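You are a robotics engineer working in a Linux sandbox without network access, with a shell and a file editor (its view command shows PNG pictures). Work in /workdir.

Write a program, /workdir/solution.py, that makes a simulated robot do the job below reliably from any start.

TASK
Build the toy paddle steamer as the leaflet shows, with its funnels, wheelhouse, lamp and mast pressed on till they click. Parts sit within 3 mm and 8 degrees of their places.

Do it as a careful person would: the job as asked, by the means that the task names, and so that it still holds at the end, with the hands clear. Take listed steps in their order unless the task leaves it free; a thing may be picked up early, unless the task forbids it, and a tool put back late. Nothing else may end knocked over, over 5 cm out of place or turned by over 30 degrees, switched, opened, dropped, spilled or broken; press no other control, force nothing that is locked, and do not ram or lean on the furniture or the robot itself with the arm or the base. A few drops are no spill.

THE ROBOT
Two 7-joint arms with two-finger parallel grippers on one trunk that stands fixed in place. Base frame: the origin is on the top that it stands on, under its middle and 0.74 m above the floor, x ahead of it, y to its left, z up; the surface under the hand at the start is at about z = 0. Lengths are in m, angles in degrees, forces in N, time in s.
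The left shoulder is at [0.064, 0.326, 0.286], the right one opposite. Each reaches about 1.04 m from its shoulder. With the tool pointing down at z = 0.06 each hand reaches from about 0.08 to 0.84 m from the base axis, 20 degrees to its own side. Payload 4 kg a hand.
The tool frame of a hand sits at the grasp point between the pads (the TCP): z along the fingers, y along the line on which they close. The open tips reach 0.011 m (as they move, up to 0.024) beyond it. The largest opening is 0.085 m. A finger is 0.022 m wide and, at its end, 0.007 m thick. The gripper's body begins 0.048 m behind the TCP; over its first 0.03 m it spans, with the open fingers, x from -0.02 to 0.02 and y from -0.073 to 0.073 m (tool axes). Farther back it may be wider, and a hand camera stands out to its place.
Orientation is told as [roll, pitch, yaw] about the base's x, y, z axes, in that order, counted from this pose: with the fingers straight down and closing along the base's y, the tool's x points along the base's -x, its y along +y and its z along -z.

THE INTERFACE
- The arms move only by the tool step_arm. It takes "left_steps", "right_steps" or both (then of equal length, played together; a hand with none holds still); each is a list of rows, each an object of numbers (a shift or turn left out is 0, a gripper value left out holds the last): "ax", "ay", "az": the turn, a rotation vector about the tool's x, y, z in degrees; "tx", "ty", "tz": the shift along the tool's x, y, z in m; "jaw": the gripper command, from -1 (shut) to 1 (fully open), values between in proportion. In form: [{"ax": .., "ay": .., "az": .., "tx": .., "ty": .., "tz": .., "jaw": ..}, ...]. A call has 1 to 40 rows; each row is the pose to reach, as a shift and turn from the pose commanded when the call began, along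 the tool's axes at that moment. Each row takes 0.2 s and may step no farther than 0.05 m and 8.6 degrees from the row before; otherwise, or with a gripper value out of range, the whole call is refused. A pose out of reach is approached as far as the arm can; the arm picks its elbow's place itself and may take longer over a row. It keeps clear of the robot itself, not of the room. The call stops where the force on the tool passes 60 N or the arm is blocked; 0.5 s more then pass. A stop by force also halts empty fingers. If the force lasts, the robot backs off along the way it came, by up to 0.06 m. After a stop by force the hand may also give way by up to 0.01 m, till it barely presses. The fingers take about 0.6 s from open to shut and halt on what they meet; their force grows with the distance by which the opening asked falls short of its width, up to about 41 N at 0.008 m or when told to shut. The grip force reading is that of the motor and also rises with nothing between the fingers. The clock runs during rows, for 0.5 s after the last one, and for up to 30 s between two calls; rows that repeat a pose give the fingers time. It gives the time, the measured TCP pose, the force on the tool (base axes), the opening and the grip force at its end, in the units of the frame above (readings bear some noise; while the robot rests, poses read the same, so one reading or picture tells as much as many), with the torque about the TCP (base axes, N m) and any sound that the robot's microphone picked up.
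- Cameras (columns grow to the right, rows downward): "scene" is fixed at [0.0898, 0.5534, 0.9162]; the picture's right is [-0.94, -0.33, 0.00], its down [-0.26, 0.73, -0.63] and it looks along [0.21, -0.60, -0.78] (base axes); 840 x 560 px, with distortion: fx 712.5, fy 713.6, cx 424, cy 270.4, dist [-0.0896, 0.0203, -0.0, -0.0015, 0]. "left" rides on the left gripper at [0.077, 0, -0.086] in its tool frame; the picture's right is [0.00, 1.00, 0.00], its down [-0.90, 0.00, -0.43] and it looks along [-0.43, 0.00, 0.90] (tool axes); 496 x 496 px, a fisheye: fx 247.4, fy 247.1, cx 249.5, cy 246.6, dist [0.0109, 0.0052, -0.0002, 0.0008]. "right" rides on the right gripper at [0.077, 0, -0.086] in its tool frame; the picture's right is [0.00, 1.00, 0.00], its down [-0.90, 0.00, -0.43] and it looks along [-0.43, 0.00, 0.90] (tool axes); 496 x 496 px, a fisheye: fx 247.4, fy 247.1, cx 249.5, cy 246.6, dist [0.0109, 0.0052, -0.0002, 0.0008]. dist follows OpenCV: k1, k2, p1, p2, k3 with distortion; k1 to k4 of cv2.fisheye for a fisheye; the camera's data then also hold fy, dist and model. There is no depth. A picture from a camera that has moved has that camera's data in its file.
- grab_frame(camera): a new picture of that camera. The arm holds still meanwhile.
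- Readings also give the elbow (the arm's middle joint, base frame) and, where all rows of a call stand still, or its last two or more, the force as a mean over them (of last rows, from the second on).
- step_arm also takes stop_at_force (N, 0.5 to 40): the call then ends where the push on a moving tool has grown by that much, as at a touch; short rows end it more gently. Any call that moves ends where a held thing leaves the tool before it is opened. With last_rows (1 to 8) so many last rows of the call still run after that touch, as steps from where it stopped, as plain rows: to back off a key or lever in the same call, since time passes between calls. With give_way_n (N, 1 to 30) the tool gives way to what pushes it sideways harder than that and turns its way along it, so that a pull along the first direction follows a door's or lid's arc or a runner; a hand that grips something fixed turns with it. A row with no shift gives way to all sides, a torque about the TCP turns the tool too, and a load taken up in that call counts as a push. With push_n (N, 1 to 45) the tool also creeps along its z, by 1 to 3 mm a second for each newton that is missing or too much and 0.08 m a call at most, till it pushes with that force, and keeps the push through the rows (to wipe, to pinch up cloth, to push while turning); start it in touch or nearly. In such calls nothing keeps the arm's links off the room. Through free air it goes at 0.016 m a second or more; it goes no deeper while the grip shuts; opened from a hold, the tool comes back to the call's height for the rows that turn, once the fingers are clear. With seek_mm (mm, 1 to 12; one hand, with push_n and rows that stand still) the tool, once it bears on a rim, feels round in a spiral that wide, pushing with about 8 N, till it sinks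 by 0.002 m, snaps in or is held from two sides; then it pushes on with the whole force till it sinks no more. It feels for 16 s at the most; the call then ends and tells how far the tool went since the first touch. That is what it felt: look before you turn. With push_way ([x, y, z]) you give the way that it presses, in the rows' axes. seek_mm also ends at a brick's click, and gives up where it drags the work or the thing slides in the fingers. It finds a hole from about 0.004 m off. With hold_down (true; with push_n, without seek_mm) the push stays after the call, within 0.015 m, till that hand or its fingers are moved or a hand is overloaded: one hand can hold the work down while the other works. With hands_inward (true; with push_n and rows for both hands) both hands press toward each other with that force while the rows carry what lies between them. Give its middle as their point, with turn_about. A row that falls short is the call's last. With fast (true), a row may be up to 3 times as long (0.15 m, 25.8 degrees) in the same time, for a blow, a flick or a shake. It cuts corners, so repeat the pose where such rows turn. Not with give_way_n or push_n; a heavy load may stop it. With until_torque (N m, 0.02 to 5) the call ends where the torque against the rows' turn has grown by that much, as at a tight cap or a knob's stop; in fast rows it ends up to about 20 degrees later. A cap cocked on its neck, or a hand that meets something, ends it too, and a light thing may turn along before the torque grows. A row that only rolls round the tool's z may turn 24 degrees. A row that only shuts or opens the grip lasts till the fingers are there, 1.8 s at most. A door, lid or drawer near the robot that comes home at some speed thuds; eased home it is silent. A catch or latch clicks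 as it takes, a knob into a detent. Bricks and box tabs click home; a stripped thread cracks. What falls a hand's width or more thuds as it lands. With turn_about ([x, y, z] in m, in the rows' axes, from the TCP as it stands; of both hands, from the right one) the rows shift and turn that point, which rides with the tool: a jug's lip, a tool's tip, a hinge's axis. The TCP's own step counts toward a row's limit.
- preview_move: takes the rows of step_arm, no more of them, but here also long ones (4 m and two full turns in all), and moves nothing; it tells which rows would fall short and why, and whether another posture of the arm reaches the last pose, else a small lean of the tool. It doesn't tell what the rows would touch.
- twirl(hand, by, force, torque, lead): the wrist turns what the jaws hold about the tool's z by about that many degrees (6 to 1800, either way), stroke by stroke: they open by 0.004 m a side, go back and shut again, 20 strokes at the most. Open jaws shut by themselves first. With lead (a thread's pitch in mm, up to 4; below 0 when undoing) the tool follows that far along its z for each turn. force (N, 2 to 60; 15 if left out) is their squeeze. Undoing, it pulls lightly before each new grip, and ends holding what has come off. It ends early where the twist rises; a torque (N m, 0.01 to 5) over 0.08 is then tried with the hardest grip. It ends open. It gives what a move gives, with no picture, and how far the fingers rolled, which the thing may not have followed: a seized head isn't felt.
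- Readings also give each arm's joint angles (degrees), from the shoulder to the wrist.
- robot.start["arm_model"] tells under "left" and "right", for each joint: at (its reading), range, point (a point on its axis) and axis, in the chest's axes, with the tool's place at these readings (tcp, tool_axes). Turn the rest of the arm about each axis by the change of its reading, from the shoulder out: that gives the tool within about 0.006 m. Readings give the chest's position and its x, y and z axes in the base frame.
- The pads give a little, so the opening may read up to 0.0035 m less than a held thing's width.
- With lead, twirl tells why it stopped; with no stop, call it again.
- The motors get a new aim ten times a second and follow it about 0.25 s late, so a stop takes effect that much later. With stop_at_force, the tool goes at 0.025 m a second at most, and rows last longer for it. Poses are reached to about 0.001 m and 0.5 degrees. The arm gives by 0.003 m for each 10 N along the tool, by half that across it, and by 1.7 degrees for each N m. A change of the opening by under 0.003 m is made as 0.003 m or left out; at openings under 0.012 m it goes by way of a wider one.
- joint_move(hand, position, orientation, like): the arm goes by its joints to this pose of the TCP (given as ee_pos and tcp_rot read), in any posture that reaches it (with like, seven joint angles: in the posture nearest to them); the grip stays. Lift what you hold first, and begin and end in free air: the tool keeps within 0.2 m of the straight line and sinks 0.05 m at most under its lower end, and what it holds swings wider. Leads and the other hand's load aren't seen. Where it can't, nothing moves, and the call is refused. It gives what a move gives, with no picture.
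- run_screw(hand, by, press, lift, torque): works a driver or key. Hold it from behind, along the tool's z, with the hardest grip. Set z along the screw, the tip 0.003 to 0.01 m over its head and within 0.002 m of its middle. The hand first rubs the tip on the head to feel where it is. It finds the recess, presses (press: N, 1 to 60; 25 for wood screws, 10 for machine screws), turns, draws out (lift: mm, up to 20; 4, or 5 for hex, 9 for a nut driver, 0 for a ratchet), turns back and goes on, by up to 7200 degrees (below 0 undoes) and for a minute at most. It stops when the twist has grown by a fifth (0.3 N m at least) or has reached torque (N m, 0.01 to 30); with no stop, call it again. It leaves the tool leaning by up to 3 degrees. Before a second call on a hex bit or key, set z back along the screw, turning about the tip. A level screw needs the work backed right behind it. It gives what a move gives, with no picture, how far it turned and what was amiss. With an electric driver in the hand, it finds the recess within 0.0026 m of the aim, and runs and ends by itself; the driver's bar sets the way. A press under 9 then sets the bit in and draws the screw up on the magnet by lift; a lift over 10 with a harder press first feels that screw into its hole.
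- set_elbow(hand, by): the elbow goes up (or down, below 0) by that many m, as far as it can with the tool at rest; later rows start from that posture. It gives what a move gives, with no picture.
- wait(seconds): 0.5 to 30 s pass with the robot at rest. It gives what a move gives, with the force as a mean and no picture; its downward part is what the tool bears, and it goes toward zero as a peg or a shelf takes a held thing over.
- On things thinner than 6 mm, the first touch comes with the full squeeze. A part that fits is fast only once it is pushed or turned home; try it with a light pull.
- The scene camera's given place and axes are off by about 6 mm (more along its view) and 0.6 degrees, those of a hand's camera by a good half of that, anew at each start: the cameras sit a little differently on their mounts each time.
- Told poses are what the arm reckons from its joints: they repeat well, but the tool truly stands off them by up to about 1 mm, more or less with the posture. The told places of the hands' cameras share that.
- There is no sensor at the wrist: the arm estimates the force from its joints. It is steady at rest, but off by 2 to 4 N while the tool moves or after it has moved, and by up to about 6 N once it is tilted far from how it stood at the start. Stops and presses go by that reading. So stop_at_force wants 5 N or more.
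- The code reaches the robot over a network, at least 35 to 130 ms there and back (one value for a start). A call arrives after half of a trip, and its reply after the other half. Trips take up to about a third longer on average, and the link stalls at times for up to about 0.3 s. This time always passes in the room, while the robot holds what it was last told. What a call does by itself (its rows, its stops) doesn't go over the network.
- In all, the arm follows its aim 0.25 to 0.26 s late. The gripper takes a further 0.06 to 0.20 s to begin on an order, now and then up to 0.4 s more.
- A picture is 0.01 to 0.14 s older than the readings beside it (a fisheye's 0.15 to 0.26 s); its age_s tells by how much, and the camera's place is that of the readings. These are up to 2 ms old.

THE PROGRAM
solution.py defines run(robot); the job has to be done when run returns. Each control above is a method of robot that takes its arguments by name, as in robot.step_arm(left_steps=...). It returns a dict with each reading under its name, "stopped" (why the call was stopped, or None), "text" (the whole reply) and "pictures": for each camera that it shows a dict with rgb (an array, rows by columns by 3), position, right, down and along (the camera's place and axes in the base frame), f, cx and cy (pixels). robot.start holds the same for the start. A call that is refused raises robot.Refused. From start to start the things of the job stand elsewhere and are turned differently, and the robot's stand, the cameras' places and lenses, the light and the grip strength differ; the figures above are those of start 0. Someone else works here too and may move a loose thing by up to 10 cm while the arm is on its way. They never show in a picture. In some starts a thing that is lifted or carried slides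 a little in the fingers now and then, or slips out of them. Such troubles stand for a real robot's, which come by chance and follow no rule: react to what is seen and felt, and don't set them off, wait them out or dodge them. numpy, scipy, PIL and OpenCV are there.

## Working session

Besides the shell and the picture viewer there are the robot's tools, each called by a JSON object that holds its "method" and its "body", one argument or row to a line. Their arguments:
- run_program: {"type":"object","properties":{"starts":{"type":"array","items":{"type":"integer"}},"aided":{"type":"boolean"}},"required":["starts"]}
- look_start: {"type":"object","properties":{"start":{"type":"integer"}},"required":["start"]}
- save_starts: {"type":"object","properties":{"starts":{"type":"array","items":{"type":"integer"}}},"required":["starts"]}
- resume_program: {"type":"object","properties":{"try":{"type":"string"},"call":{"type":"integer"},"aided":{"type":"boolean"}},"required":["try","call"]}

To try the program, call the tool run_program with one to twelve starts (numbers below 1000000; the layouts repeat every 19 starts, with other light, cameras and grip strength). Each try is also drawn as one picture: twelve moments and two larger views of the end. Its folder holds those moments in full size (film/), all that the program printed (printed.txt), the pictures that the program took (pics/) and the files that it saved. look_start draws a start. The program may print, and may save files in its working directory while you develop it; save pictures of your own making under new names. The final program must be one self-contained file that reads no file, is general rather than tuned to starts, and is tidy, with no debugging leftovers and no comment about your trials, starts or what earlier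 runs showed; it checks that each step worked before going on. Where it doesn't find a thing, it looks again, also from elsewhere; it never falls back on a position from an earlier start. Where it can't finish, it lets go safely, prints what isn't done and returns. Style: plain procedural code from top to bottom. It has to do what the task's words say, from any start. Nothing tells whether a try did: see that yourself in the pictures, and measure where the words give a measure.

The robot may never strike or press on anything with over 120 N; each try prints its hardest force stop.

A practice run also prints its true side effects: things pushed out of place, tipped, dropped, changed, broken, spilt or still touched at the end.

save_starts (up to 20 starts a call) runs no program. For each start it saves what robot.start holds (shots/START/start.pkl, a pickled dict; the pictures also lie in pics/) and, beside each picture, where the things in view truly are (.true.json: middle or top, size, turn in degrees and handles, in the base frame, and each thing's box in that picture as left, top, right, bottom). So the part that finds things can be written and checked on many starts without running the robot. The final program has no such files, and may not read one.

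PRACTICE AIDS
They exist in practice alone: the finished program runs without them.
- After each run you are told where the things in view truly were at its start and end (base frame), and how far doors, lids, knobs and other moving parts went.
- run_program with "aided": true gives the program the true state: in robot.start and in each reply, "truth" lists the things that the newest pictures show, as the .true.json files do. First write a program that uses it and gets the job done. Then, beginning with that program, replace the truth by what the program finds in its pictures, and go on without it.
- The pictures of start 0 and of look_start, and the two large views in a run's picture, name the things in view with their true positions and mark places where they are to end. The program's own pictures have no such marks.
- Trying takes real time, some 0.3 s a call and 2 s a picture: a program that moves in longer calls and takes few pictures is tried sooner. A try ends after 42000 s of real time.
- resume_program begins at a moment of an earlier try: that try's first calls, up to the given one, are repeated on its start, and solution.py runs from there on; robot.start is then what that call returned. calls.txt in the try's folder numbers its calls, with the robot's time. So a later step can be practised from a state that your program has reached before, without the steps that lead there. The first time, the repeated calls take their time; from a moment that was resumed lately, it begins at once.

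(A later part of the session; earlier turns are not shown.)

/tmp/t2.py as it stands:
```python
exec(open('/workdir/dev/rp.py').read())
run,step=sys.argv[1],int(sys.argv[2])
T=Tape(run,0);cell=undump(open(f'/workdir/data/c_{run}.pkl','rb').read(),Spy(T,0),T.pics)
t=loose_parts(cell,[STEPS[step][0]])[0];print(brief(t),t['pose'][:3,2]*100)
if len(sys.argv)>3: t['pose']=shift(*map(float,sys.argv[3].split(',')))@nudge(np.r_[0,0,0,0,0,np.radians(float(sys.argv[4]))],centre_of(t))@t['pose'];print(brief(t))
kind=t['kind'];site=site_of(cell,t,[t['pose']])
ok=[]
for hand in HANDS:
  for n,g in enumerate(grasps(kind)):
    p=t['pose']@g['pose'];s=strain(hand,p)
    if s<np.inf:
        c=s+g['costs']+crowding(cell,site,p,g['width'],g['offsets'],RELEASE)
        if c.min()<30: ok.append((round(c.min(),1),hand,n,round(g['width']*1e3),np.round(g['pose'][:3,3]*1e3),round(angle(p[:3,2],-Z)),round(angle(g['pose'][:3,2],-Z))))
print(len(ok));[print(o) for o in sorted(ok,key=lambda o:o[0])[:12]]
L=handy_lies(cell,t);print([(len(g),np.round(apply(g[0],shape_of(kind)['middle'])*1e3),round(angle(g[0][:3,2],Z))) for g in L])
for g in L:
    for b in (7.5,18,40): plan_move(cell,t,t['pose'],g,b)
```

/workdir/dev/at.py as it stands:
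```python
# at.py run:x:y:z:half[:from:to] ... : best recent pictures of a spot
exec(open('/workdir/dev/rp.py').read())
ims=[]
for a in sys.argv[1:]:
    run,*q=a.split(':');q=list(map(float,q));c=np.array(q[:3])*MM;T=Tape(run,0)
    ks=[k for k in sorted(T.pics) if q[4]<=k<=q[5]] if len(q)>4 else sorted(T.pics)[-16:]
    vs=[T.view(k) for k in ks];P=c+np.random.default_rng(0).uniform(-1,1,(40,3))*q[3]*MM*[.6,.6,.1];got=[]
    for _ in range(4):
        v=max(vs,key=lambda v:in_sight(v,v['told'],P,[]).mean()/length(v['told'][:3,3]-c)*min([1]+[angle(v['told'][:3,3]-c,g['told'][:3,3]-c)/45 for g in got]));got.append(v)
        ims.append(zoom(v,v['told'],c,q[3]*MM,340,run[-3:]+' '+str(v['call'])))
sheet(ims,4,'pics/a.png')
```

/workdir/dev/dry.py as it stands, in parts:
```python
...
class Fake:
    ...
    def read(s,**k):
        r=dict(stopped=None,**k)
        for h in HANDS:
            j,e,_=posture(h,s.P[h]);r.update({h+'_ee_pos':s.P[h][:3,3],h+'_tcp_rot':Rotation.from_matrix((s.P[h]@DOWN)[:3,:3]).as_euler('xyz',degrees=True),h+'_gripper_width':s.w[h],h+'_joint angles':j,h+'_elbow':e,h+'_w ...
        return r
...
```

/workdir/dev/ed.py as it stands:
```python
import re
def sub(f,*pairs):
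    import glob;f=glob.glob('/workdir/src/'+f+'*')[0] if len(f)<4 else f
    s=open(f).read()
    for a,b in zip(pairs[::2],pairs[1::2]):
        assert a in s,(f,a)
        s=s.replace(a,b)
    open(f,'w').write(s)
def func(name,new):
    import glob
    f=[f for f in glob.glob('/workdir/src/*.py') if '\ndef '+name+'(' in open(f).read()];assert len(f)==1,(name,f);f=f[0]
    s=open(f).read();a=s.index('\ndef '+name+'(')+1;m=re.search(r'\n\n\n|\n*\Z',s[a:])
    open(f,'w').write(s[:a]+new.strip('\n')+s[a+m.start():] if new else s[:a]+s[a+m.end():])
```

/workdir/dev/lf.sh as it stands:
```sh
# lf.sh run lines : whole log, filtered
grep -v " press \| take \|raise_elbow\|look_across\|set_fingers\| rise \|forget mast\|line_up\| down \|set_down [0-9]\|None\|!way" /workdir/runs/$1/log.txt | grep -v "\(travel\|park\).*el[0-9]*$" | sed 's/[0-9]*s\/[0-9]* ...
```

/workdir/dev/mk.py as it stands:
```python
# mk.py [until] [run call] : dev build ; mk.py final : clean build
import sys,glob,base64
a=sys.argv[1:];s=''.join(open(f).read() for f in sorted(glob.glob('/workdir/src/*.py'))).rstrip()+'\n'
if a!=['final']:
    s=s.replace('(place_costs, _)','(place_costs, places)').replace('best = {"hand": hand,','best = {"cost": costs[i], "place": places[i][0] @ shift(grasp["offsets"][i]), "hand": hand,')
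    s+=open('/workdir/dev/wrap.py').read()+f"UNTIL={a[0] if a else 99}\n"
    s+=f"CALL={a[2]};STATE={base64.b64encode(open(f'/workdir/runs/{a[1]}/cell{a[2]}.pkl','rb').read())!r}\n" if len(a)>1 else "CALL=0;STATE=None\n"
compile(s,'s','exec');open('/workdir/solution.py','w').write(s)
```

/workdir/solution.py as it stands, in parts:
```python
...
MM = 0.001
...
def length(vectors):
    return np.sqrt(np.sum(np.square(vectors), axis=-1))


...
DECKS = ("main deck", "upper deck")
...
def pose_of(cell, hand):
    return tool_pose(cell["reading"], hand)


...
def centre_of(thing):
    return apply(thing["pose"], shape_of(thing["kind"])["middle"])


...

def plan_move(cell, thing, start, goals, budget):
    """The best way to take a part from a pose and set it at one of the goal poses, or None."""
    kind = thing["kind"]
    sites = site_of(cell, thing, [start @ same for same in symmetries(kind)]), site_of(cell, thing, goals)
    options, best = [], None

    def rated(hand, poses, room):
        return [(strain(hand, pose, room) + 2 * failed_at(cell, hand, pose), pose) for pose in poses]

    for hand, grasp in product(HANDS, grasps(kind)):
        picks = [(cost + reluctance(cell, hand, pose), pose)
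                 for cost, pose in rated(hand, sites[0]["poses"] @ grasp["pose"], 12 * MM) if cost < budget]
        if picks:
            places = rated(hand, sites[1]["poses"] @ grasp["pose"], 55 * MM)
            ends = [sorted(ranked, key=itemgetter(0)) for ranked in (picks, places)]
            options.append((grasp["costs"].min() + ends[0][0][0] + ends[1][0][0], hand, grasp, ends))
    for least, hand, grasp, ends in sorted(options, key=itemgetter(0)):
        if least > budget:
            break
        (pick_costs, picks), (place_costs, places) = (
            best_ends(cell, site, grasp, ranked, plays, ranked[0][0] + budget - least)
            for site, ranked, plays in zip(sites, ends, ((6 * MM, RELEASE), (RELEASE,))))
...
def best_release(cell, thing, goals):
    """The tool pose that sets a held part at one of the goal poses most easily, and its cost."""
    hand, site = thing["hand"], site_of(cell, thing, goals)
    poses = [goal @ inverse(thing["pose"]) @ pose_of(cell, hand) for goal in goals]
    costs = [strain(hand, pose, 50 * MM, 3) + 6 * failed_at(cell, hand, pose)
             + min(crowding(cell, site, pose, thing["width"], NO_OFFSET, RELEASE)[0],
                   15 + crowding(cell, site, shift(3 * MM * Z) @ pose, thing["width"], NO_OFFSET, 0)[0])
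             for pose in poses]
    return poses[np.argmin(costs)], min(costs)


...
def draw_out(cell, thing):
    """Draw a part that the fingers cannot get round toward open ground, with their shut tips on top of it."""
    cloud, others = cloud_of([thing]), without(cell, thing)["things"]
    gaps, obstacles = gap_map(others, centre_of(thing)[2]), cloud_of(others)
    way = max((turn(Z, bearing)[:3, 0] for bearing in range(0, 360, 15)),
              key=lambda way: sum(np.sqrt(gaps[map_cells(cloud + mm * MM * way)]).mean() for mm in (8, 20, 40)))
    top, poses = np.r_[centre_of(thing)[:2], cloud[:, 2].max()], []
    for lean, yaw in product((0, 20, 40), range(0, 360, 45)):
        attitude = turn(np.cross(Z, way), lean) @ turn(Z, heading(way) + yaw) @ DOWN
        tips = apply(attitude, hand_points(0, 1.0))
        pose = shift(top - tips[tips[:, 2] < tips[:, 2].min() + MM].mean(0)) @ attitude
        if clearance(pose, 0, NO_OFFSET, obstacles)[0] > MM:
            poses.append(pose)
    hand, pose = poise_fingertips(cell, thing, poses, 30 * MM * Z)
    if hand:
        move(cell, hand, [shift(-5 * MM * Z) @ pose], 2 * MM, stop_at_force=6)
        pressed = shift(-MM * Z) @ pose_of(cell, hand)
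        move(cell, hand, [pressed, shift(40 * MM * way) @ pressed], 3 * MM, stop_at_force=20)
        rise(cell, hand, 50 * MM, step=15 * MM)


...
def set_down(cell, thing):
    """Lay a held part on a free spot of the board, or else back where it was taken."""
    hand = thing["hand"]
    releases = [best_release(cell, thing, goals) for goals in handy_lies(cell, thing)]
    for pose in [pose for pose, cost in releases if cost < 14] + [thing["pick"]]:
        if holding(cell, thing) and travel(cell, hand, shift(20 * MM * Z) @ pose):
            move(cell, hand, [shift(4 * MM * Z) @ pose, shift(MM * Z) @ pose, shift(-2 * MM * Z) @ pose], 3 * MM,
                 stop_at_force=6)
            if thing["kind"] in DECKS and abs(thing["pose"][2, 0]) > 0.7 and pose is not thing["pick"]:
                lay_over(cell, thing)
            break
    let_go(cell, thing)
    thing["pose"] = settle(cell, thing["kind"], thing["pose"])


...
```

```bash
cd /workdir && for r in 039_start153 039_start155 038_start140; do echo "== $r"; bash dev/lf.sh $r 2000 | grep -B7 -A12 -m1 '!draw_out'; done; ls runs/038_start140/pics runs/036_start140/pics | head -5
```

```text
== 039_start153
 409 r let_go 4 [ 357. -300.6 87.4] F [-0. 1. -0.] w27.2
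 plan lifeboat (0.79, 'right', 34, 7, 8) 1.5s
 close 412 True 1.09 [ 354.5 -300.9 15.5] moved [-0.3 0.2 0. ] [-0. 0. 0.]
 plan lifeboat (0.8, 'right', 34, 7, 8) 1.1s
 !set_down lifeboat
 420 r let_go 4 [ 356.6 -300.3 87.1] F [-0. 0. -1.] w27.2
 close 424 True 1.09 [ 354.2 -300.9 15.5] moved [0. 0.5 0. ] [-0. 0. 0.6]
 !draw_out lifeboat
 426 r draw_out 18 [ 354. -300.9 46.1] F [0. 0. 2.] w0.0 {'stopped': 'stopped in row 18 (right hand): the force on the tool changed by as much as was asked; the commanded
 427 r draw_out 15 [ 319.6 -320.4 44.9] F [ 1. 0. -0.] w0.0
 !forget lifeboat
 !survey_again
 found 0s 
 found 64s lifeboat 0.91 [ 354 -303 16] 180; mast 0.76 [ 454 -280 50] 0
 plan lifeboat (1.29, 'right', 34, 8, 8) 1.2s
 close 468 True 1.07 [ 353.8 -302.3 15.5] moved [ 0.3 -0.2 0. ] [-0. 0. -0.7]
 plan lifeboat (0.8, 'right', 34, 7, 8) 1.1s
 !set_down lifeboat
 476 r let_go 4 [ 356.6 -300.9 87.4] F [-2. 4. 0.] w27.2
 plan lifeboat (0.79, 'right', 34, 7, 8) 1.2s
== 039_start155
 found 0s 
 found 52s mast 0.78 [ 455 -280 50] 0
 !survey_again
 found 0s 
 found 41s white ring 0.74 [419 -47 23] 96
 plan white ring (7.74, 'left', 39, 25, 60) 17.8s
 close 697 True 0.51 [419. -47.5 23.1] moved [0.6 0.3 0.5] [-2.1 0.7 -0. ]
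 !draw_out white ring
 700 r draw_out 18 [421.5 -53. 59.9] F [-2. 2. 4.] w0.0
 701 r draw_out 15 [449.8 -81.6 58.2] F [-2. 4. -1.] w0.0
 !forget white ring
 !survey_again
 found 0s 
 found 5s white ring 0.93 [437 -50 13] 0
 plan white ring (2.48, 'left', 39, 0, 0) 20.4s
 close 743 True 0.86 [436.7 -50.1 13.5] moved [-0.7 -0.1 0. ] [-0. 0. 0.]
 plan white ring (2.0, 'left', 39, 0, 0) 9.1s
 held True 0.6 m 0.77 hull [-0.1 -0.6 -0. ] [ 0. -0. -0.1] slid [0.1 0.2 0.2] [ 0. -2. 0.2] off [-1.2 1.1 20. ] [ 0.1 1.8 -0. ]
 short -0.5
 757 l let_go 4 [353.9 91. 141.9] F [-1. -1. -1.] w32.8
== 038_start140
STEP 11 lifeboat call 341 MB 82
 !survey_again
 found 0s 
 found 52s lifeboat 0.61 [304 -50 20] 90; mast 0.80 [ 455 -280 50] 0
 plan lifeboat (4.38, 'left', 55, 15, 15) 10.5s
 close 384 True 0.71 [311.3 -43.7 15.5] moved [-11. -1.9 16.1] [28. 86.8 28. ]
 !draw_out lifeboat
 !forget lifeboat
 !survey_again
 found 0s 
 found 52s lifeboat 0.70 [306 -51 20] 90; mast 0.82 [ 455 -280 50] 0
 plan lifeboat (4.1, 'left', 62, 15, 15) 9.6s
 close 426 True 0.57 [306.3 -46.2 20. ] moved [ 0. -1.6 3.8] [20. -0. -0.]
 !draw_out lifeboat
 !forget lifeboat
 !survey_again
 found 0s 
 found 38s lifeboat 0.66 [306 -51 20] 90
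 plan lifeboat (4.64, 'left', 62, 15, 15) 12.2s
runs/036_start140/pics:
000_left.json
000_left.png
000_right.json
000_right.pngls: cannot access 'runs/038_start140/pics': No such file or directory
```

```bash
cd /workdir && export OMP_NUM_THREADS=1 && python - <<'E'
exec(open('dev/ed.py').read())
sub('70','''def plan_move(''','''def on_end(kind, pose):
    return kind in DECKS and abs(pose[2, 0]) > 0.7


def tools_for(kind, goals, grip):
    """The tool poses that set a part at goals. A deck set on end has to swivel, so the pads can't be on its faces."""
    return [goal @ grip for goal in goals if abs(grip[2, 1]) < 0.5 or not on_end(kind, goal)]


def plan_move(''','''places = rated(hand, sites[1]["poses"] @ grasp["pose"], 55 * MM)''','''places = rated(hand, tools_for(kind, goals, grasp["pose"]), 55 * MM)''',
'''    poses = [goal @ inverse(thing["pose"]) @ pose_of(cell, hand) for goal in goals]
''','''    poses = tools_for(thing["kind"], goals, inverse(thing["pose"]) @ pose_of(cell, hand))
''')
sub('90','''if thing["kind"] in DECKS and abs(thing["pose"][2, 0]) > 0.7 and pose is not''','''if on_end(thing["kind"], thing["pose"]) and pose is not''',
'''    top, poses = np.r_[centre_of(thing)[:2], cloud[:, 2].max()], []
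''','''    top, poses = cloud[np.argmax(cloud[:, 2] - 0.3 * length((cloud - centre_of(thing))[:, :2]))], []
''')
E
python dev/mk.py 5 && echo 'DROPS=1;ALWAYS={1,2,3,4}' >> solution.py; python /tmp/t2.py 039_start159 2 | tail -3
```

```text
(np.float64(3.7), 'left', 356, 10, array([-79.,  -6.,   5.]), 83, 90)
(np.float64(3.7), 'left', 375, 10, array([-78.,  -9.,   5.]), 79, 90)
[(2, array([466., -30.,  25.]), 0), (2, array([266., 180.,  25.]), 0), (12, array([446., -30.,  41.]), 45), (12, array([246., 180.,  41.]), 45), (2, array([466., -30.,  25.]), 180), (1, array([266., 180.,  25.]), 180)]
```

{"method": "run_program", "body": {
  "starts": [162,163,164,165,166,167,168,169,170,171,172,173]
}}

```text
start 162: the program ran to its end; ended at 621 s after 269 calls; force stops 0; side effects: none; picture: runs/042_start162/film.png
truly, at the start (base frame, m): paddle wheel axle middle [0.276, 0.206, 0.037], turned -96.0 degrees; main deck middle [0.405, -0.025, 0.025], turned -90.0 degrees; boat saloon middle [0.228, 0.005, 0.022], turned -94.0 degrees; upper deck middle [0.267, -0.324, 0.018], turned 146.0 degrees; funnel top middle [0.463, 0.278, 0.012], turned 45.0 degrees; funnel top middle [0.168, -0.084, 0.015], turned -17.0 degrees; wheelhouse roof middle [0.317, 0.346, 0.011], turned -171.0 degrees; lifeboat middle [0.205, -0.155, 0.016], turned -90.0 degrees; lifebuoy ring middle [0.229, 0.1, 0.014], turned -6.0 degrees; lifebuoy ring middle [0.326, -0.206, 0.014], turned 23.0 degrees; cargo barrel middle [0.569, -0.255, 0.01], turned 48.0 degrees; boat flag middle [0.112, -0.248, 0.01], turned -67.0 degrees; boat funnel middle [0.37, 0.143, 0.021], turned -114.0 degrees; boat funnel middle [0.391, -0.214, 0.021], turned 163.0 degrees; boat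 wheelhouse middle [0.559, 0.291, 0.015], turned -58.0 degrees; boat lamp middle [0.44, 0.191, 0.017], turned -87.0 degrees
truly, at the end (base frame, m): paddle wheel axle middle [0.306, -0.005, 0.041], turned 90.0 degrees; main deck middle [0.306, -0.025, 0.065], turned -90.0 degrees; boat saloon middle [0.305, -0.005, 0.072], turned -90.0 degrees; upper deck middle [0.306, -0.006, 0.094], turned -90.0 degrees; funnel top middle [0.463, 0.278, 0.012], turned 45.0 degrees; funnel top middle [0.168, -0.084, 0.015], turned -17.0 degrees; wheelhouse roof middle [0.317, 0.346, 0.011], turned -171.0 degrees; lifeboat middle [0.205, -0.155, 0.016], turned -90.0 degrees; lifebuoy ring middle [0.229, 0.1, 0.014], turned -6.0 degrees; lifebuoy ring middle [0.326, -0.206, 0.014], turned 23.0 degrees; cargo barrel middle [0.569, -0.255, 0.01], turned 48.0 degrees; boat flag middle [0.112, -0.248, 0.01], turned -67.0 degrees; boat funnel middle [0.37, 0.143, 0.021], turned -114.0 degrees; boat funnel middle [0.391, -0.214, 0.021], turned 163.0 degrees; boat wheelhouse middle [0.559, 0.291, 0.015], turned -58.0 degrees; boat lamp middle [0.438, 0.19, 0.017], turned -149.0 degrees

start 163: the program ran to its end; ended at 973 s after 382 calls; force stops 0; side effects: none; picture: runs/042_start163/film.png
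truly, at the start (base frame, m): paddle wheel axle middle [0.176, 0.25, 0.037], turned -148.0 degrees; main deck middle [0.407, -0.048, 0.025], turned -84.0 degrees; boat saloon middle [0.2, -0.02, 0.022], turned -90.0 degrees; upper deck middle [0.225, -0.282, 0.018], turned -174.0 degrees; funnel top middle [0.341, 0.354, 0.006], turned 44.0 degrees; funnel top middle [0.148, -0.362, 0.012], turned 92.0 degrees; wheelhouse roof middle [0.469, 0.272, 0.01], turned -115.0 degrees; lifeboat middle [0.206, -0.18, 0.016], turned 84.0 degrees; lifebuoy ring middle [0.215, 0.119, 0.014], turned -33.0 degrees; lifebuoy ring middle [0.233, -0.116, 0.014], turned -163.0 degrees; cargo barrel middle [0.281, -0.392, 0.01], turned 42.0 degrees; boat flag middle [0.468, -0.39, 0.01], turned 3.0 degrees; boat funnel middle [0.403, 0.14, 0.021], turned 61.0 degrees; boat funnel middle [0.375, -0.214, 0.021], turned -50.0 degrees; boat wheelhouse middle [0.347, 0.21, 0.024], turned 136.0 degrees; boat lamp middle [0.403, 0.194, 0.017], turned 91.0 degrees
truly, at the end (base frame, m): paddle wheel axle middle [0.31, -0.003, 0.041], turned 90.0 degrees; main deck middle [0.306, -0.024, 0.065], turned -91.0 degrees; boat saloon middle [0.307, -0.005, 0.072], turned -91.0 degrees; upper deck middle [0.307, -0.004, 0.094], turned -91.0 degrees; funnel top middle [0.341, 0.354, 0.006], turned 44.0 degrees; funnel top middle [0.148, -0.362, 0.012], turned 91.0 degrees; wheelhouse roof middle [0.469, 0.272, 0.01], turned -115.0 degrees; lifeboat middle [0.206, -0.18, 0.016], turned 84.0 degrees; lifebuoy ring middle [0.215, 0.119, 0.014], turned -33.0 degrees; lifebuoy ring middle [0.233, -0.116, 0.014], turned -163.0 degrees; cargo barrel middle [0.281, -0.392, 0.01], turned 42.0 degrees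; boat flag middle [0.468, -0.39, 0.01], turned 3.0 degrees; boat funnel middle [0.403, 0.14, 0.021], turned 61.0 degrees; boat funnel middle [0.472, -0.245, 0.012], turned 180.0 degrees; boat wheelhouse middle [0.347, 0.21, 0.024], turned 135.0 degrees; boat mast middle [0.405, -0.28, 0.051], turned -90.0 degrees

start 164: the program ran to its end; ended at 711 s after 304 calls; force stops 0; side effects: none; picture: runs/042_start164/film.png
truly, at the start (base frame, m): paddle wheel axle middle [0.487, 0.304, 0.033], turned 139.0 degrees; main deck middle [0.405, -0.025, 0.025], turned -90.0 degrees; boat saloon middle [0.2, -0.02, 0.022], turned -90.0 degrees; upper deck middle [0.183, -0.216, 0.018], turned -172.0 degrees; funnel top middle [0.332, 0.241, 0.015], turned 114.0 degrees; funnel top middle [0.461, -0.364, 0.012], turned -106.0 degrees; wheelhouse roof middle [0.171, 0.205, 0.014], turned -79.0 degrees; lifeboat middle [0.196, -0.132, 0.016], turned 23.0 degrees; lifebuoy ring middle [0.205, 0.11, 0.014], turned -90.0 degrees; lifebuoy ring middle [0.388, -0.212, 0.014], turned 39.0 degrees; cargo barrel middle [0.27, -0.325, 0.019], turned -94.0 degrees; boat flag middle [0.433, -0.405, 0.01], turned -180.0 degrees; boat funnel middle [0.37, 0.136, 0.021], turned -76.0 degrees; boat funnel middle [0.3, -0.209, 0.021], turned -117.0 degrees; boat wheelhouse middle [0.202, 0.345, 0.024], turned 96.0 degrees; boat lamp middle [0.448, 0.151, 0.017], turned -78.0 degrees
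truly, at the end (base frame, m): paddle wheel axle middle [0.311, -0.003, 0.041], turned -90.0 degrees; main deck middle [0.307, -0.024, 0.065], turned -91.0 degrees; boat saloon middle [0.307, -0.005, 0.072], turned -91.0 degrees; upper deck middle [0.306, -0.004, 0.094], turned -91.0 degrees; funnel top middle [0.332, 0.241, 0.015], turned 115.0 degrees; funnel top middle [0.462, -0.364, 0.012], turned -106.0 degrees; wheelhouse roof middle [0.171, 0.205, 0.014], turned -79.0 degrees; lifeboat middle [0.196, -0.132, 0.016], turned 23.0 degrees; lifebuoy ring middle [0.205, 0.11, 0.014], turned -90.0 degrees; lifebuoy ring middle [0.388, -0.212, 0.014], turned 39.0 degrees; cargo barrel middle [0.27, -0.325, 0.019], turned -94.0 degrees; boat flag middle [0.433, -0.405, 0.01], turned -180.0 degrees; boat funnel middle [0.365, 0.229, 0.021], turned -84.0 degrees; boat funnel middle [0.3, -0.209, 0.021], turned -117.0 degrees; boat wheelhouse middle [0.202, 0.345, 0.024], turned 96.0 degrees; boat lamp middle [0.446, 0.15, 0.017], turned -151.0 degrees

start 165: the program ran to its end; ended at 759 s after 312 calls; force stops 0; side effects: none; picture: runs/042_start165/film.png
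truly, at the start (base frame, m): paddle wheel axle middle [0.454, 0.284, 0.037], turned -4.0 degrees; main deck middle [0.405, -0.025, 0.025], turned -90.0 degrees; boat saloon middle [0.195, 0.062, 0.022], turned -60.0 degrees; upper deck middle [0.202, -0.316, 0.018], turned 79.0 degrees; funnel top middle [0.159, 0.268, 0.015], turned -170.0 degrees; funnel top middle [0.439, -0.194, 0.015], turned -2.0 degrees; wheelhouse roof middle [0.263, 0.319, 0.014], turned -7.0 degrees; lifeboat middle [0.205, -0.155, 0.016], turned -90.0 degrees; lifebuoy ring middle [0.241, 0.162, 0.014], turned -151.0 degrees; lifebuoy ring middle [0.296, -0.22, 0.014], turned -102.0 degrees; cargo barrel middle [0.531, -0.367, 0.01], turned 17.0 degrees; boat flag middle [0.401, -0.394, 0.01], turned -3.0 degrees; boat funnel middle [0.326, 0.147, 0.021], turned 167.0 degrees; boat funnel middle [0.368, -0.204, 0.021], turned 78.0 degrees; boat wheelhouse middle [0.355, 0.259, 0.024], turned 162.0 degrees; boat lamp middle [0.129, 0.192, 0.008], turned 106.0 degrees
truly, at the end (base frame, m): paddle wheel axle middle [0.303, -0.003, 0.041], turned -89.0 degrees; main deck middle [0.304, -0.024, 0.065], turned -90.0 degrees; boat saloon middle [0.304, -0.004, 0.072], turned -90.0 degrees; upper deck middle [0.305, -0.005, 0.094], turned -90.0 degrees; funnel top middle [0.159, 0.268, 0.015], turned -170.0 degrees; funnel top middle [0.439, -0.194, 0.015], turned -2.0 degrees; wheelhouse roof middle [0.263, 0.319, 0.014], turned -7.0 degrees; lifeboat middle [0.205, -0.155, 0.016], turned -90.0 degrees; lifebuoy ring middle [0.241, 0.162, 0.014], turned -150.0 degrees; lifebuoy ring middle [0.296, -0.22, 0.014], turned -102.0 degrees; cargo barrel middle [0.531, -0.367, 0.01], turned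 17.0 degrees; boat flag middle [0.401, -0.394, 0.01], turned -3.0 degrees; boat funnel middle [0.326, 0.147, 0.021], turned 167.0 degrees; boat funnel middle [0.365, -0.228, 0.021], turned -96.0 degrees; boat wheelhouse middle [0.355, 0.259, 0.024], turned 162.0 degrees; boat lamp middle [0.129, 0.192, 0.008], turned 106.0 degrees

start 166: the program ran to its end; ended at 854 s after 343 calls; force stops 0; side effects: none; picture: runs/042_start166/film.png
truly, at the start (base frame, m): paddle wheel axle middle [0.182, 0.188, 0.033], turned -27.0 degrees; main deck middle [0.455, -0.025, 0.025], turned -90.0 degrees; boat saloon middle [0.25, -0.02, 0.022], turned -90.0 degrees; upper deck middle [0.21, -0.255, 0.018], turned -21.0 degrees; funnel top middle [0.56, 0.254, 0.006], turned 128.0 degrees; funnel top middle [0.413, -0.294, 0.015], turned 44.0 degrees; wheelhouse roof middle [0.284, 0.328, 0.014], turned 145.0 degrees; lifeboat middle [0.254, -0.133, 0.016], turned -119.0 degrees; lifebuoy ring middle [0.286, 0.079, 0.014], turned -52.0 degrees; lifebuoy ring middle [0.32, -0.22, 0.014], turned -90.0 degrees; cargo barrel middle [0.365, -0.39, 0.01], turned -22.0 degrees; boat flag middle [0.233, -0.37, 0.019], turned 85.0 degrees; boat funnel middle [0.392, 0.187, 0.021], turned 122.0 degrees; boat funnel middle [0.441, -0.227, 0.021], turned 160.0 degrees; boat wheelhouse middle [0.419, 0.297, 0.024], turned -144.0 degrees; boat lamp middle [0.21, 0.303, 0.017], turned 1.0 degrees
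truly, at the end (base frame, m): paddle wheel axle middle [0.353, -0.004, 0.041], turned 90.0 degrees; main deck middle [0.356, -0.024, 0.065], turned -90.0 degrees; boat saloon middle [0.356, -0.004, 0.072], turned 91.0 degrees; upper deck middle [0.356, -0.004, 0.094], turned -91.0 degrees; funnel top middle [0.56, 0.254, 0.006], turned 128.0 degrees; funnel top middle [0.413, -0.294, 0.015], turned 44.0 degrees; wheelhouse roof middle [0.284, 0.328, 0.014], turned 145.0 degrees; lifeboat middle [0.254, -0.133, 0.016], turned -119.0 degrees; lifebuoy ring middle [0.286, 0.079, 0.014], turned -52.0 degrees; lifebuoy ring middle [0.32, -0.22, 0.014], turned -90.0 degrees; cargo barrel middle [0.365, -0.39, 0.01], turned -22.0 degrees; boat flag middle [0.233, -0.37, 0.019], turned 85.0 degrees; boat funnel middle [0.343, 0.266, 0.021], turned 122.0 degrees; boat funnel middle [0.441, -0.227, 0.021], turned 160.0 degrees; boat wheelhouse middle [0.419, 0.297, 0.024], turned -144.0 degrees; boat lamp middle [0.21, 0.301, 0.017], turned -76.0 degrees

start 167: the program ran to its end; ended at 1209 s after 410 calls; force stops 0; side effects: none; picture: runs/042_start167/film.png
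truly, at the start (base frame, m): paddle wheel axle middle [0.2, 0.23, 0.037], turned -103.0 degrees; main deck middle [0.405, -0.025, 0.025], turned -90.0 degrees; boat saloon middle [0.2, -0.02, 0.022], turned -90.0 degrees; upper deck middle [0.272, -0.298, 0.018], turned 161.0 degrees; funnel top middle [0.386, 0.252, 0.015], turned 4.0 degrees; funnel top middle [0.573, -0.289, 0.006], turned 128.0 degrees; wheelhouse roof middle [0.599, 0.274, 0.005], turned -130.0 degrees; lifeboat middle [0.268, -0.198, 0.016], turned 88.0 degrees; lifebuoy ring middle [0.328, 0.144, 0.014], turned -26.0 degrees; lifebuoy ring middle [0.33, -0.218, 0.014], turned 171.0 degrees; cargo barrel middle [0.178, -0.11, 0.019], turned -146.0 degrees; boat flag middle [0.115, -0.269, 0.01], turned 178.0 degrees; boat funnel middle [0.218, 0.07, 0.021], turned 54.0 degrees; boat funnel middle [0.409, -0.212, 0.021], turned 35.0 degrees; boat wheelhouse middle [0.175, 0.317, 0.024], turned 79.0 degrees; boat lamp middle [0.444, 0.23, 0.017], turned -136.0 degrees
truly, at the end (base frame, m): paddle wheel axle middle [0.306, -0.005, 0.041], turned -88.0 degrees; main deck middle [0.453, -0.029, 0.025], turned -88.0 degrees; boat saloon middle [0.2, -0.02, 0.022], turned -90.0 degrees; upper deck middle [0.272, -0.298, 0.018], turned 161.0 degrees; funnel top middle [0.386, 0.252, 0.015], turned 4.0 degrees; funnel top middle [0.573, -0.289, 0.006], turned 128.0 degrees; wheelhouse roof middle [0.599, 0.274, 0.005], turned -130.0 degrees; lifeboat middle [0.268, -0.198, 0.016], turned 88.0 degrees; lifebuoy ring middle [0.328, 0.144, 0.014], turned -26.0 degrees; lifebuoy ring middle [0.33, -0.218, 0.014], turned 171.0 degrees; cargo barrel middle [0.178, -0.11, 0.019], turned -146.0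 degrees; boat flag middle [0.115, -0.269, 0.01], turned 178.0 degrees; boat funnel middle [0.218, 0.07, 0.021], turned 54.0 degrees; boat funnel middle [0.409, -0.212, 0.021], turned 35.0 degrees; boat wheelhouse middle [0.175, 0.317, 0.024], turned 78.0 degrees; boat lamp middle [0.445, 0.228, 0.017], turned -46.0 degrees
Not done: main deck not fitted, saloon not fitted, upper deck not fitted, funnel not fitted, funnel not fitted, funnel top not fitted, funnel top not fitted, wheelhouse not fitted, roof not fitted, lifeboat not fitted, lamp not fitted, orange ring not fitted, white ring not fitted, barrel not fitted, mast not fitted, flag not fitted

start 168: the program ran to its end; ended at 1688 s after 594 calls; force stops 0; side effects: none; picture: runs/042_start168/film.png
truly, at the start (base frame, m): paddle wheel axle middle [0.306, 0.208, 0.037], turned 85.0 degrees; main deck middle [0.405, -0.025, 0.025], turned -90.0 degrees; boat saloon middle [0.2, -0.02, 0.022], turned -90.0 degrees; upper deck middle [0.2, -0.275, 0.018], turned -90.0 degrees; funnel top middle [0.227, 0.354, 0.006], turned 170.0 degrees; funnel top middle [0.312, -0.294, 0.015], turned 6.0 degrees; wheelhouse roof middle [0.186, 0.215, 0.014], turned -103.0 degrees; lifeboat middle [0.205, -0.155, 0.016], turned -90.0 degrees; lifebuoy ring middle [0.21, 0.086, 0.014], turned 176.0 degrees; lifebuoy ring middle [0.27, -0.22, 0.014], turned -90.0 degrees; cargo barrel middle [0.096, -0.239, 0.01], turned -71.0 degrees; boat flag middle [0.366, -0.372, 0.019], turned 104.0 degrees; boat funnel middle [0.283, 0.138, 0.021], turned 10.0 degrees; boat funnel middle [0.315, -0.19, 0.021], turned 179.0 degrees; boat wheelhouse middle [0.445, 0.255, 0.024], turned -2.0 degrees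; boat lamp middle [0.485, 0.303, 0.008], turned -59.0 degrees
truly, at the end (base frame, m): paddle wheel axle middle [0.305, -0.005, 0.041], turned 89.0 degrees; main deck middle [0.305, -0.026, 0.065], turned -89.0 degrees; boat saloon middle [0.305, -0.006, 0.072], turned -90.0 degrees; upper deck middle [0.234, -0.076, 0.018], turned -73.0 degrees; funnel top middle [0.312, -0.294, 0.015], turned 6.0 degrees; wheelhouse roof middle [0.186, 0.215, 0.014], turned -103.0 degrees; lifeboat middle [0.202, -0.156, 0.016], turned -92.0 degrees; lifebuoy ring middle [0.21, 0.086, 0.014], turned 176.0 degrees; lifebuoy ring middle [0.27, -0.22, 0.014], turned -90.0 degrees; cargo barrel middle [0.096, -0.239, 0.01], turned -71.0 degrees; boat flag middle [0.366, -0.372, 0.019], turned 104.0 degrees; boat funnel middle [0.283, 0.139, 0.021], turned 10.0 degrees; boat funnel middle [0.315, -0.19, 0.021], turned 179.0 degrees; boat wheelhouse middle [0.445, 0.255, 0.024], turned -2.0 degrees; boat lamp middle [0.485, 0.303, 0.008], turned -59.0 degrees; boat mast middle [0.405, -0.28, 0.051], turned -90.0 degrees
Not done: upper deck not fitted, funnel not fitted, funnel not fitted, funnel top not fitted, funnel top not fitted, wheelhouse not fitted, roof not fitted, lifeboat not fitted, lamp not fitted, orange ring not fitted, white ring not fitted, barrel not fitted, mast not fitted, flag not fitted

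start 169: the program ran to its end; ended at 757 s after 312 calls; force stops 0; side effects: none; picture: runs/042_start169/film.png
truly, at the start (base frame, m): paddle wheel axle middle [0.16, 0.212, 0.037], turned -5.0 degrees; main deck middle [0.405, -0.025, 0.025], turned -90.0 degrees; boat saloon middle [0.22, -0.023, 0.022], turned 98.0 degrees; upper deck middle [0.284, -0.321, 0.018], turned -17.0 degrees; funnel top middle [0.547, 0.306, 0.006], turned 164.0 degrees; funnel top middle [0.447, -0.349, 0.015], turned -52.0 degrees; wheelhouse roof middle [0.251, 0.278, 0.014], turned 80.0 degrees; lifeboat middle [0.205, -0.155, 0.016], turned -90.0 degrees; lifebuoy ring middle [0.3, 0.173, 0.014], turned -176.0 degrees; lifebuoy ring middle [0.382, -0.209, 0.014], turned 149.0 degrees; cargo barrel middle [0.498, -0.269, 0.01], turned 52.0 degrees; boat flag middle [0.248, -0.408, 0.01], turned 15.0 degrees; boat funnel middle [0.397, 0.151, 0.021], turned -2.0 degrees; boat funnel middle [0.335, -0.22, 0.032], turned -90.0 degrees; boat wheelhouse middle [0.341, 0.234, 0.024], turned -12.0 degrees; boat lamp middle [0.251, 0.37, 0.008], turned -137.0 degrees
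truly, at the end (base frame, m): paddle wheel axle middle [0.299, -0.006, 0.041], turned -87.0 degrees; main deck middle [0.3, -0.026, 0.065], turned -86.0 degrees; boat saloon middle [0.299, -0.007, 0.072], turned -87.0 degrees; upper deck middle [0.299, -0.007, 0.094], turned -86.0 degrees; funnel top middle [0.547, 0.306, 0.006], turned 164.0 degrees; funnel top middle [0.447, -0.349, 0.015], turned -52.0 degrees; wheelhouse roof middle [0.251, 0.278, 0.014], turned 80.0 degrees; lifeboat middle [0.205, -0.155, 0.016], turned -90.0 degrees; lifebuoy ring middle [0.3, 0.173, 0.014], turned -176.0 degrees; lifebuoy ring middle [0.382, -0.209, 0.014], turned 149.0 degrees; cargo barrel middle [0.498, -0.269, 0.01], turned 52.0 degrees; boat flag middle [0.248, -0.408, 0.01], turned 15.0 degrees; boat funnel middle [0.409, 0.157, 0.021], turned 2.0 degrees; boat funnel middle [0.297, -0.22, 0.021], turned -70.0 degrees; boat wheelhouse middle [0.341, 0.234, 0.024], turned -12.0 degrees; boat lamp middle [0.251, 0.37, 0.008], turned -137.0 degrees

start 170: the program ran to its end; ended at 818 s after 341 calls; force stops 0; side effects: none; picture: runs/042_start170/film.png
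truly, at the start (base frame, m): paddle wheel axle middle [0.158, 0.209, 0.033], turned -133.0 degrees; main deck middle [0.405, -0.025, 0.025], turned -90.0 degrees; boat saloon middle [0.2, -0.02, 0.022], turned -90.0 degrees; upper deck middle [0.192, -0.343, 0.018], turned 49.0 degrees; funnel top middle [0.447, 0.345, 0.012], turned -40.0 degrees; funnel top middle [0.499, -0.397, 0.006], turned 152.0 degrees; wheelhouse roof middle [0.216, 0.318, 0.014], turned -73.0 degrees; lifeboat middle [0.199, -0.227, 0.016], turned 42.0 degrees; lifebuoy ring middle [0.205, 0.11, 0.014], turned -90.0 degrees; lifebuoy ring middle [0.385, -0.217, 0.014], turned -57.0 degrees; cargo barrel middle [0.373, -0.408, 0.01], turned -9.0 degrees; boat flag middle [0.514, -0.284, 0.01], turned -2.0 degrees; boat funnel middle [0.328, 0.173, 0.021], turned -73.0 degrees; boat funnel middle [0.335, -0.22, 0.032], turned -90.0 degrees; boat wheelhouse middle [0.291, 0.227, 0.024], turned -119.0 degrees; boat lamp middle [0.293, 0.377, 0.008], turned 127.0 degrees
truly, at the end (base frame, m): paddle wheel axle middle [0.308, -0.006, 0.041], turned -91.0 degrees; main deck middle [0.306, -0.025, 0.065], turned -89.0 degrees; boat saloon middle [0.305, -0.005, 0.072], turned -89.0 degrees; upper deck middle [0.304, -0.005, 0.094], turned -89.0 degrees; funnel top middle [0.448, 0.345, 0.012], turned -40.0 degrees; funnel top middle [0.499, -0.397, 0.006], turned 152.0 degrees; wheelhouse roof middle [0.216, 0.318, 0.014], turned -73.0 degrees; lifeboat middle [0.199, -0.227, 0.016], turned 42.0 degrees; lifebuoy ring middle [0.205, 0.11, 0.014], turned -90.0 degrees; lifebuoy ring middle [0.385, -0.217, 0.014], turned -57.0 degrees; cargo barrel middle [0.373, -0.408, 0.01], turned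 -9.0 degrees; boat funnel middle [0.328, 0.173, 0.021], turned -73.0 degrees; boat funnel middle [0.335, -0.22, 0.032], turned -90.0 degrees; boat wheelhouse middle [0.291, 0.227, 0.024], turned -119.0 degrees; boat lamp middle [0.293, 0.377, 0.008], turned 127.0 degrees; boat mast middle [0.405, -0.28, 0.051], turned -90.0 degrees

start 171: the program ran to its end; ended at 909 s after 356 calls; force stops 0; side effects: none; picture: runs/042_start171/film.png
truly, at the start (base frame, m): paddle wheel axle middle [0.271, 0.216, 0.037], turned 93.0 degrees; main deck middle [0.455, -0.025, 0.025], turned -90.0 degrees; boat saloon middle [0.25, -0.02, 0.022], turned -90.0 degrees; upper deck middle [0.231, -0.327, 0.018], turned 115.0 degrees; funnel top middle [0.465, 0.363, 0.006], turned 30.0 degrees; funnel top middle [0.383, -0.247, 0.015], turned -78.0 degrees; wheelhouse roof middle [0.219, 0.289, 0.014], turned -124.0 degrees; lifeboat middle [0.269, -0.144, 0.016], turned 53.0 degrees; lifebuoy ring middle [0.284, 0.103, 0.014], turned 102.0 degrees; lifebuoy ring middle [0.328, -0.199, 0.014], turned -55.0 degrees; cargo barrel middle [0.384, -0.379, 0.019], turned 125.0 degrees; boat flag middle [0.313, -0.328, 0.019], turned -86.0 degrees; boat funnel middle [0.41, 0.18, 0.021], turned -31.0 degrees; boat funnel middle [0.415, -0.199, 0.021], turned 114.0 degrees; boat wheelhouse middle [0.434, 0.238, 0.024], turned -168.0 degrees; boat lamp middle [0.491, 0.138, 0.017], turned 159.0 degrees
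truly, at the end (base frame, m): paddle wheel axle middle [0.354, -0.005, 0.041], turned -89.0 degrees; main deck middle [0.355, -0.024, 0.065], turned -90.0 degrees; boat saloon middle [0.355, -0.003, 0.072], turned -88.0 degrees; upper deck middle [0.355, -0.003, 0.094], turned -88.0 degrees; funnel top middle [0.465, 0.363, 0.006], turned 30.0 degrees; funnel top middle [0.383, -0.247, 0.015], turned -78.0 degrees; wheelhouse roof middle [0.219, 0.289, 0.014], turned -124.0 degrees; lifeboat middle [0.269, -0.144, 0.016], turned 53.0 degrees; lifebuoy ring middle [0.284, 0.103, 0.014], turned 102.0 degrees; lifebuoy ring middle [0.328, -0.199, 0.014], turned -55.0 degrees; cargo barrel middle [0.384, -0.379, 0.019], turned 125.0 degrees; boat flag middle [0.313, -0.328, 0.019], turned -86.0 degrees; boat funnel middle [0.41, 0.18, 0.021], turned -31.0 degrees; boat funnel middle [0.414, -0.2, 0.021], turned 114.0 degrees; boat wheelhouse middle [0.434, 0.238, 0.024], turned -168.0 degrees; boat lamp middle [0.49, 0.137, 0.017], turned -112.0 degrees

start 172: the program ran to its end; ended at 861 s after 351 calls; force stops 0; side effects: none; picture: runs/042_start172/film.png
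truly, at the start (base frame, m): paddle wheel axle middle [0.29, 0.221, 0.037], turned 81.0 degrees; main deck middle [0.455, -0.025, 0.025], turned -90.0 degrees; boat saloon middle [0.25, -0.02, 0.022], turned -90.0 degrees; upper deck middle [0.209, -0.366, 0.018], turned 17.0 degrees; funnel top middle [0.351, 0.347, 0.012], turned 33.0 degrees; funnel top middle [0.14, -0.243, 0.006], turned -123.0 degrees; wheelhouse roof middle [0.212, 0.304, 0.014], turned -76.0 degrees; lifeboat middle [0.255, -0.155, 0.016], turned -90.0 degrees; lifebuoy ring middle [0.246, -0.113, 0.014], turned 24.0 degrees; lifebuoy ring middle [0.43, -0.227, 0.014], turned 161.0 degrees; cargo barrel middle [0.579, -0.299, 0.01], turned 160.0 degrees; boat flag middle [0.495, -0.338, 0.019], turned -63.0 degrees; boat funnel middle [0.462, 0.143, 0.021], turned -63.0 degrees; boat funnel middle [0.385, -0.22, 0.032], turned -90.0 degrees; boat wheelhouse middle [0.384, 0.203, 0.024], turned 99.0 degrees; boat lamp middle [0.448, 0.363, 0.008], turned 23.0 degrees
truly, at the end (base frame, m): paddle wheel axle middle [0.35, -0.002, 0.041], turned 93.0 degrees; main deck middle [0.355, -0.021, 0.065], turned -86.0 degrees; boat saloon middle [0.353, -0.001, 0.072], turned -87.0 degrees; upper deck middle [0.355, -0.001, 0.094], turned -86.0 degrees; funnel top middle [0.351, 0.347, 0.012], turned 32.0 degrees; funnel top middle [0.14, -0.243, 0.006], turned -123.0 degrees; wheelhouse roof middle [0.212, 0.304, 0.014], turned -76.0 degrees; lifeboat middle [0.255, -0.155, 0.016], turned -90.0 degrees; lifebuoy ring middle [0.246, -0.113, 0.014], turned 24.0 degrees; lifebuoy ring middle [0.43, -0.227, 0.014], turned 161.0 degrees; cargo barrel middle [0.579, -0.299, 0.01], turned 160.0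 degrees; boat flag middle [0.495, -0.338, 0.019], turned -63.0 degrees; boat funnel middle [0.462, 0.143, 0.021], turned -63.0 degrees; boat funnel middle [0.385, -0.22, 0.032], turned -90.0 degrees; boat wheelhouse middle [0.384, 0.203, 0.024], turned 98.0 degrees; boat lamp middle [0.448, 0.363, 0.008], turned 23.0 degrees

start 173: the program ran to its end; ended at 673 s after 281 calls; force stops 0; side effects: none; picture: runs/042_start173/film.png
truly, at the start (base frame, m): paddle wheel axle middle [0.287, 0.212, 0.037], turned 105.0 degrees; main deck middle [0.405, -0.025, 0.025], turned -90.0 degrees; boat saloon middle [0.2, -0.02, 0.022], turned -90.0 degrees; upper deck middle [0.196, -0.345, 0.018], turned -145.0 degrees; funnel top middle [0.562, 0.345, 0.006], turned 47.0 degrees; funnel top middle [0.31, -0.384, 0.013], turned -7.0 degrees; wheelhouse roof middle [0.471, 0.298, 0.009], turned 73.0 degrees; lifeboat middle [0.226, -0.137, 0.016], turned -104.0 degrees; lifebuoy ring middle [0.205, 0.11, 0.014], turned -90.0 degrees; lifebuoy ring middle [0.296, -0.195, 0.014], turned -82.0 degrees; cargo barrel middle [0.498, -0.26, 0.01], turned -113.0 degrees; boat flag middle [0.171, -0.199, 0.019], turned -72.0 degrees; boat funnel middle [0.379, 0.169, 0.021], turned -159.0 degrees; boat funnel middle [0.387, -0.205, 0.021], turned -78.0 degrees; boat wheelhouse middle [0.391, 0.248, 0.024], turned -141.0 degrees; boat lamp middle [0.265, 0.318, 0.017], turned 155.0 degrees
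truly, at the end (base frame, m): paddle wheel axle middle [0.305, -0.004, 0.041], turned -91.0 degrees; main deck middle [0.305, -0.025, 0.065], turned -91.0 degrees; boat saloon middle [0.305, -0.004, 0.072], turned -91.0 degrees; upper deck middle [0.305, -0.004, 0.094], turned -91.0 degrees; funnel top middle [0.562, 0.345, 0.006], turned 47.0 degrees; funnel top middle [0.31, -0.384, 0.013], turned -7.0 degrees; wheelhouse roof middle [0.471, 0.298, 0.009], turned 73.0 degrees; lifeboat middle [0.226, -0.137, 0.016], turned -104.0 degrees; lifebuoy ring middle [0.205, 0.11, 0.014], turned -90.0 degrees; lifebuoy ring middle [0.296, -0.195, 0.014], turned -82.0 degrees; boat flag middle [0.171, -0.199, 0.019], turned -72.0 degrees; boat funnel middle [0.67, 0.325, 0.012], turned 26.0 degrees; boat funnel middle [0.387, -0.205, 0.021], turned -78.0 degrees; boat wheelhouse middle [0.391, 0.248, 0.024], turned -141.0 degrees; boat lamp middle [0.263, 0.319, 0.017], turned 132.0 degrees; boat mast middle [0.405, -0.28, 0.051], turned -90.0 degrees
```

```bash
cd /workdir; export OMP_NUM_THREADS=1; bash dev/lf.sh 042_start167 2000 | awk '/STEP 2/,0' | head -42; echo ....; bash dev/lf.sh 042_start168 2000 | awk '/STEP 4/,0' | head -50; python dev/at.py 042_start167:453:-29:25:160 042_start168:234:-76:18:110
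```

```text
STEP 2 main deck call 111 MB 304
 plan main deck (4.28, 'right', 70, 0, 0) 5.4s
 close 115 True 1.1 [404.9 -24.3 25. ] moved [0.3 0.7 0. ] [ 0. 0. -0.]
 plan main deck (3.77, 'right', 70, 0, 0) 3.9s
 !DROP main deck [384.8 -22.3 183.1]
 121 r travel 1 [385. -53.4 189.7] F [0. 0. 0.] w69.9 {'heard': 'thud'}
 123 r let_go 4 [385. -53.1 239.6] F [ 0. 1. -1.] w74.7
 !forget main deck
 !survey_again
 found 5s main deck 1.07 [451 -28 25] 0
 !forget funnel top
 found 68s funnel top 0.81 [ 572 -289 6] 0; mast 0.57 [ 404 -281 50] 0
 plan main deck (7.1, 'left', 63, 0, 0) 4.8s
 close 165 True 1.03 [450.2 -27.3 25. ] moved [-0.3 -0.4 0. ] [ 0. 0. -0.]
 plan main deck (6.53, 'left', 63, 0, 0) 4.7s
 plan main deck (7.26, 'left', 63, 0, 0) 4.8s
 close 173 True 1.07 [452.5 -27.5 25. ] moved [0.3 2.5 0. ] [ 0. -0. -0.4]
 !draw_out main deck
 176 r draw_out 18 [453.3 -27.5 42.5] F [0. 2. 0.] w0.0 {'stopped': 'stopped in row 18 (right hand): the force on the tool changed by as much as was asked; the commanded 
 177 r draw_out 15 [418.2 -7.5 42.6] F [ 2. -0. 3.] w0.0
 !forget main deck
 !survey_again
 found 61s main deck 0.98 [453 -28 23] 1
 !forget funnel top
 found 69s funnel top 0.81 [ 573 -289 6] 0; mast 0.69 [ 405 -280 50] 0
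 close 220 True 1.05 [452.2 -28.4 25.4] moved [ 0.6 -1.4 2.8] [-0.9 0.6 0.2]
 !draw_out main deck
 222 r draw_out 18 [453.2 -28. 42.7] F [1. 1. 0.] w0.0 {'stopped': 'stopped in row 18 (right hand): the force on the tool changed by as much as was asked; the commanded p
 223 r draw_out 15 [418.3 -8.4 42.6] F [0. 0. 2.] w0.0
 !forget main deck
 !survey_again
 found 8s main deck 1.12 [452 -28 25] 0
 found 55s mast 0.65 [ 404 -280 50] 0
 close 266 True 1.07 [452.2 -28.3 25. ] moved [0.5 0.2 0. ] [-0. 0. 0.]
 !draw_out main deck
 268 r draw_out 18 [452.6 -28. 42.6] F [-0. 1. 0.] w0.0 {'stopped': 'stopped in row 18 (right hand): the force on the tool changed by as much as was asked; the commanded 
 269 r draw_out 15 [418.2 -8.5 42.5] F [ 3. -1. 2.] w0.0
 !forget main deck
 !survey_again
 found 7s main deck 1.08 [452 -28 25] 1
 found 56s mast 0.71 [ 404 -280 50] 0
 close 312 True 1.06 [452.4 -28.6 25.5] moved [0.8 0.1 0.3] [ 0. 0. -0.1]
....
STEP 4 upper deck call 289 MB 341
 plan upper deck (4.43, 'left', 66, 0, 0) 0.9s
 close 293 True 0.99 [ 199.2 -275.1 17.5] moved [-1. 0. 0.] [0. 0. 0.1]
 plan upper deck (4.23, 'left', 66, 8, 7) 0.4s
 !DROP upper deck [304.6 -28.8 164.4]
 301 l let_go 4 [304.6 23.8 228.7] F [-0. 1. -2.] w70.7
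 !forget upper deck
 !survey_again
 found 9s upper deck 1.15 [234 -77 18] 0
 found 51s mast 0.74 [ 404 -281 50] 0
 close 342 True 0.96 [234.9 -76.8 17.5] moved [-0.2 0.7 0. ] [ 0. -0. 0.1]
 !draw_out upper deck
 344 r draw_out 18 [233.6 -75.3 41.7] F [0. 0. 0.] w0.0 {'stopped': 'stopped in row 18 (right hand): the force on the tool changed by as much as was asked; the commanded 
 345 r draw_out 15 [199.9 -55.8 41.9] F [ 3. -0. 4.] w0.0
 !forget upper deck
 !survey_again
 found 9s upper deck 1.11 [235 -77 17] 0
 found 19s mast 0.80 [ 404 -280 50] 0
 close 388 True 0.92 [234.5 -77.2 17.5] moved [ 0.1 -0. 0. ] [-0. -0. 0.1]
 !draw_out upper deck
 390 r draw_out 18 [233.7 -75.2 41.9] F [ 1. 0. -0.] w0.0 {'stopped': 'stopped in row 18 (right hand): the force on the tool changed by as much as was asked; the commande
 391 r draw_out 15 [199.2 -56.5 41.8] F [ 4. -1. 4.] w0.0
 !forget upper deck
 !survey_again
 found 11s upper deck 1.14 [234 -77 18] 0
 found 56s mast 0.74 [ 404 -280 50] 0
 close 434 True 0.95 [234.6 -77. 17.5] moved [0.3 0.5 0. ] [-0. -0. 0.1]
 !draw_out upper deck
 436 r draw_out 18 [233.9 -75. 41.7] F [0. 0. 0.] w0.0 {'stopped': 'stopped in row 18 (right hand): the force on the tool changed by as much as was asked; the commanded p
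 437 r draw_out 15 [199.5 -56. 41.8] F [ 4. -1. 3.] w0.0
 !forget upper deck
 !survey_again
 found 11s upper deck 1.08 [234 -77 18] 0
 found 58s mast 0.75 [ 404 -281 50] 0
 close 479 True 0.88 [234.4 -77. 17.5] moved [0.5 0.2 0. ] [-0. -0. 0.1]
 !draw_out upper deck
 481 r draw_out 18 [233.7 -74.9 42. ] F [ 0. -1. 3.] w0.0 {'stopped': 'stopped in row 18 (right hand): the force on the tool changed by as much as was asked; the commande
 482 r draw_out 15 [199.1 -55.7 42. ] F [ 4. -2. 3.] w0.0
 !forget upper deck
 !survey_again
 found 12s upper deck 1.16 [234 -77 18] 0
 found 0s 
 close 525 True 0.93 [234.2 -77. 17.5] moved [ 0.4 -0.2 0. ] [-0. -0. 0.1]
 !draw_out upper deck
 527 r draw_out 18 [233.6 -74.7 41.7] F [ 0. -1. 0.] w0.0 {'stopped': 'stopped in row 18 (right hand): the force on the tool changed by as much as was asked; the commande
 528 r draw_out 15 [198.5 -55.4 41.7] F [3. 0. 4.] w0.0
 !forget upper deck
 !survey_again
 found 13s upper deck 1.16 [234 -77 18] 0
 found 28s mast 0.81 [ 404 -280 50] 0
```

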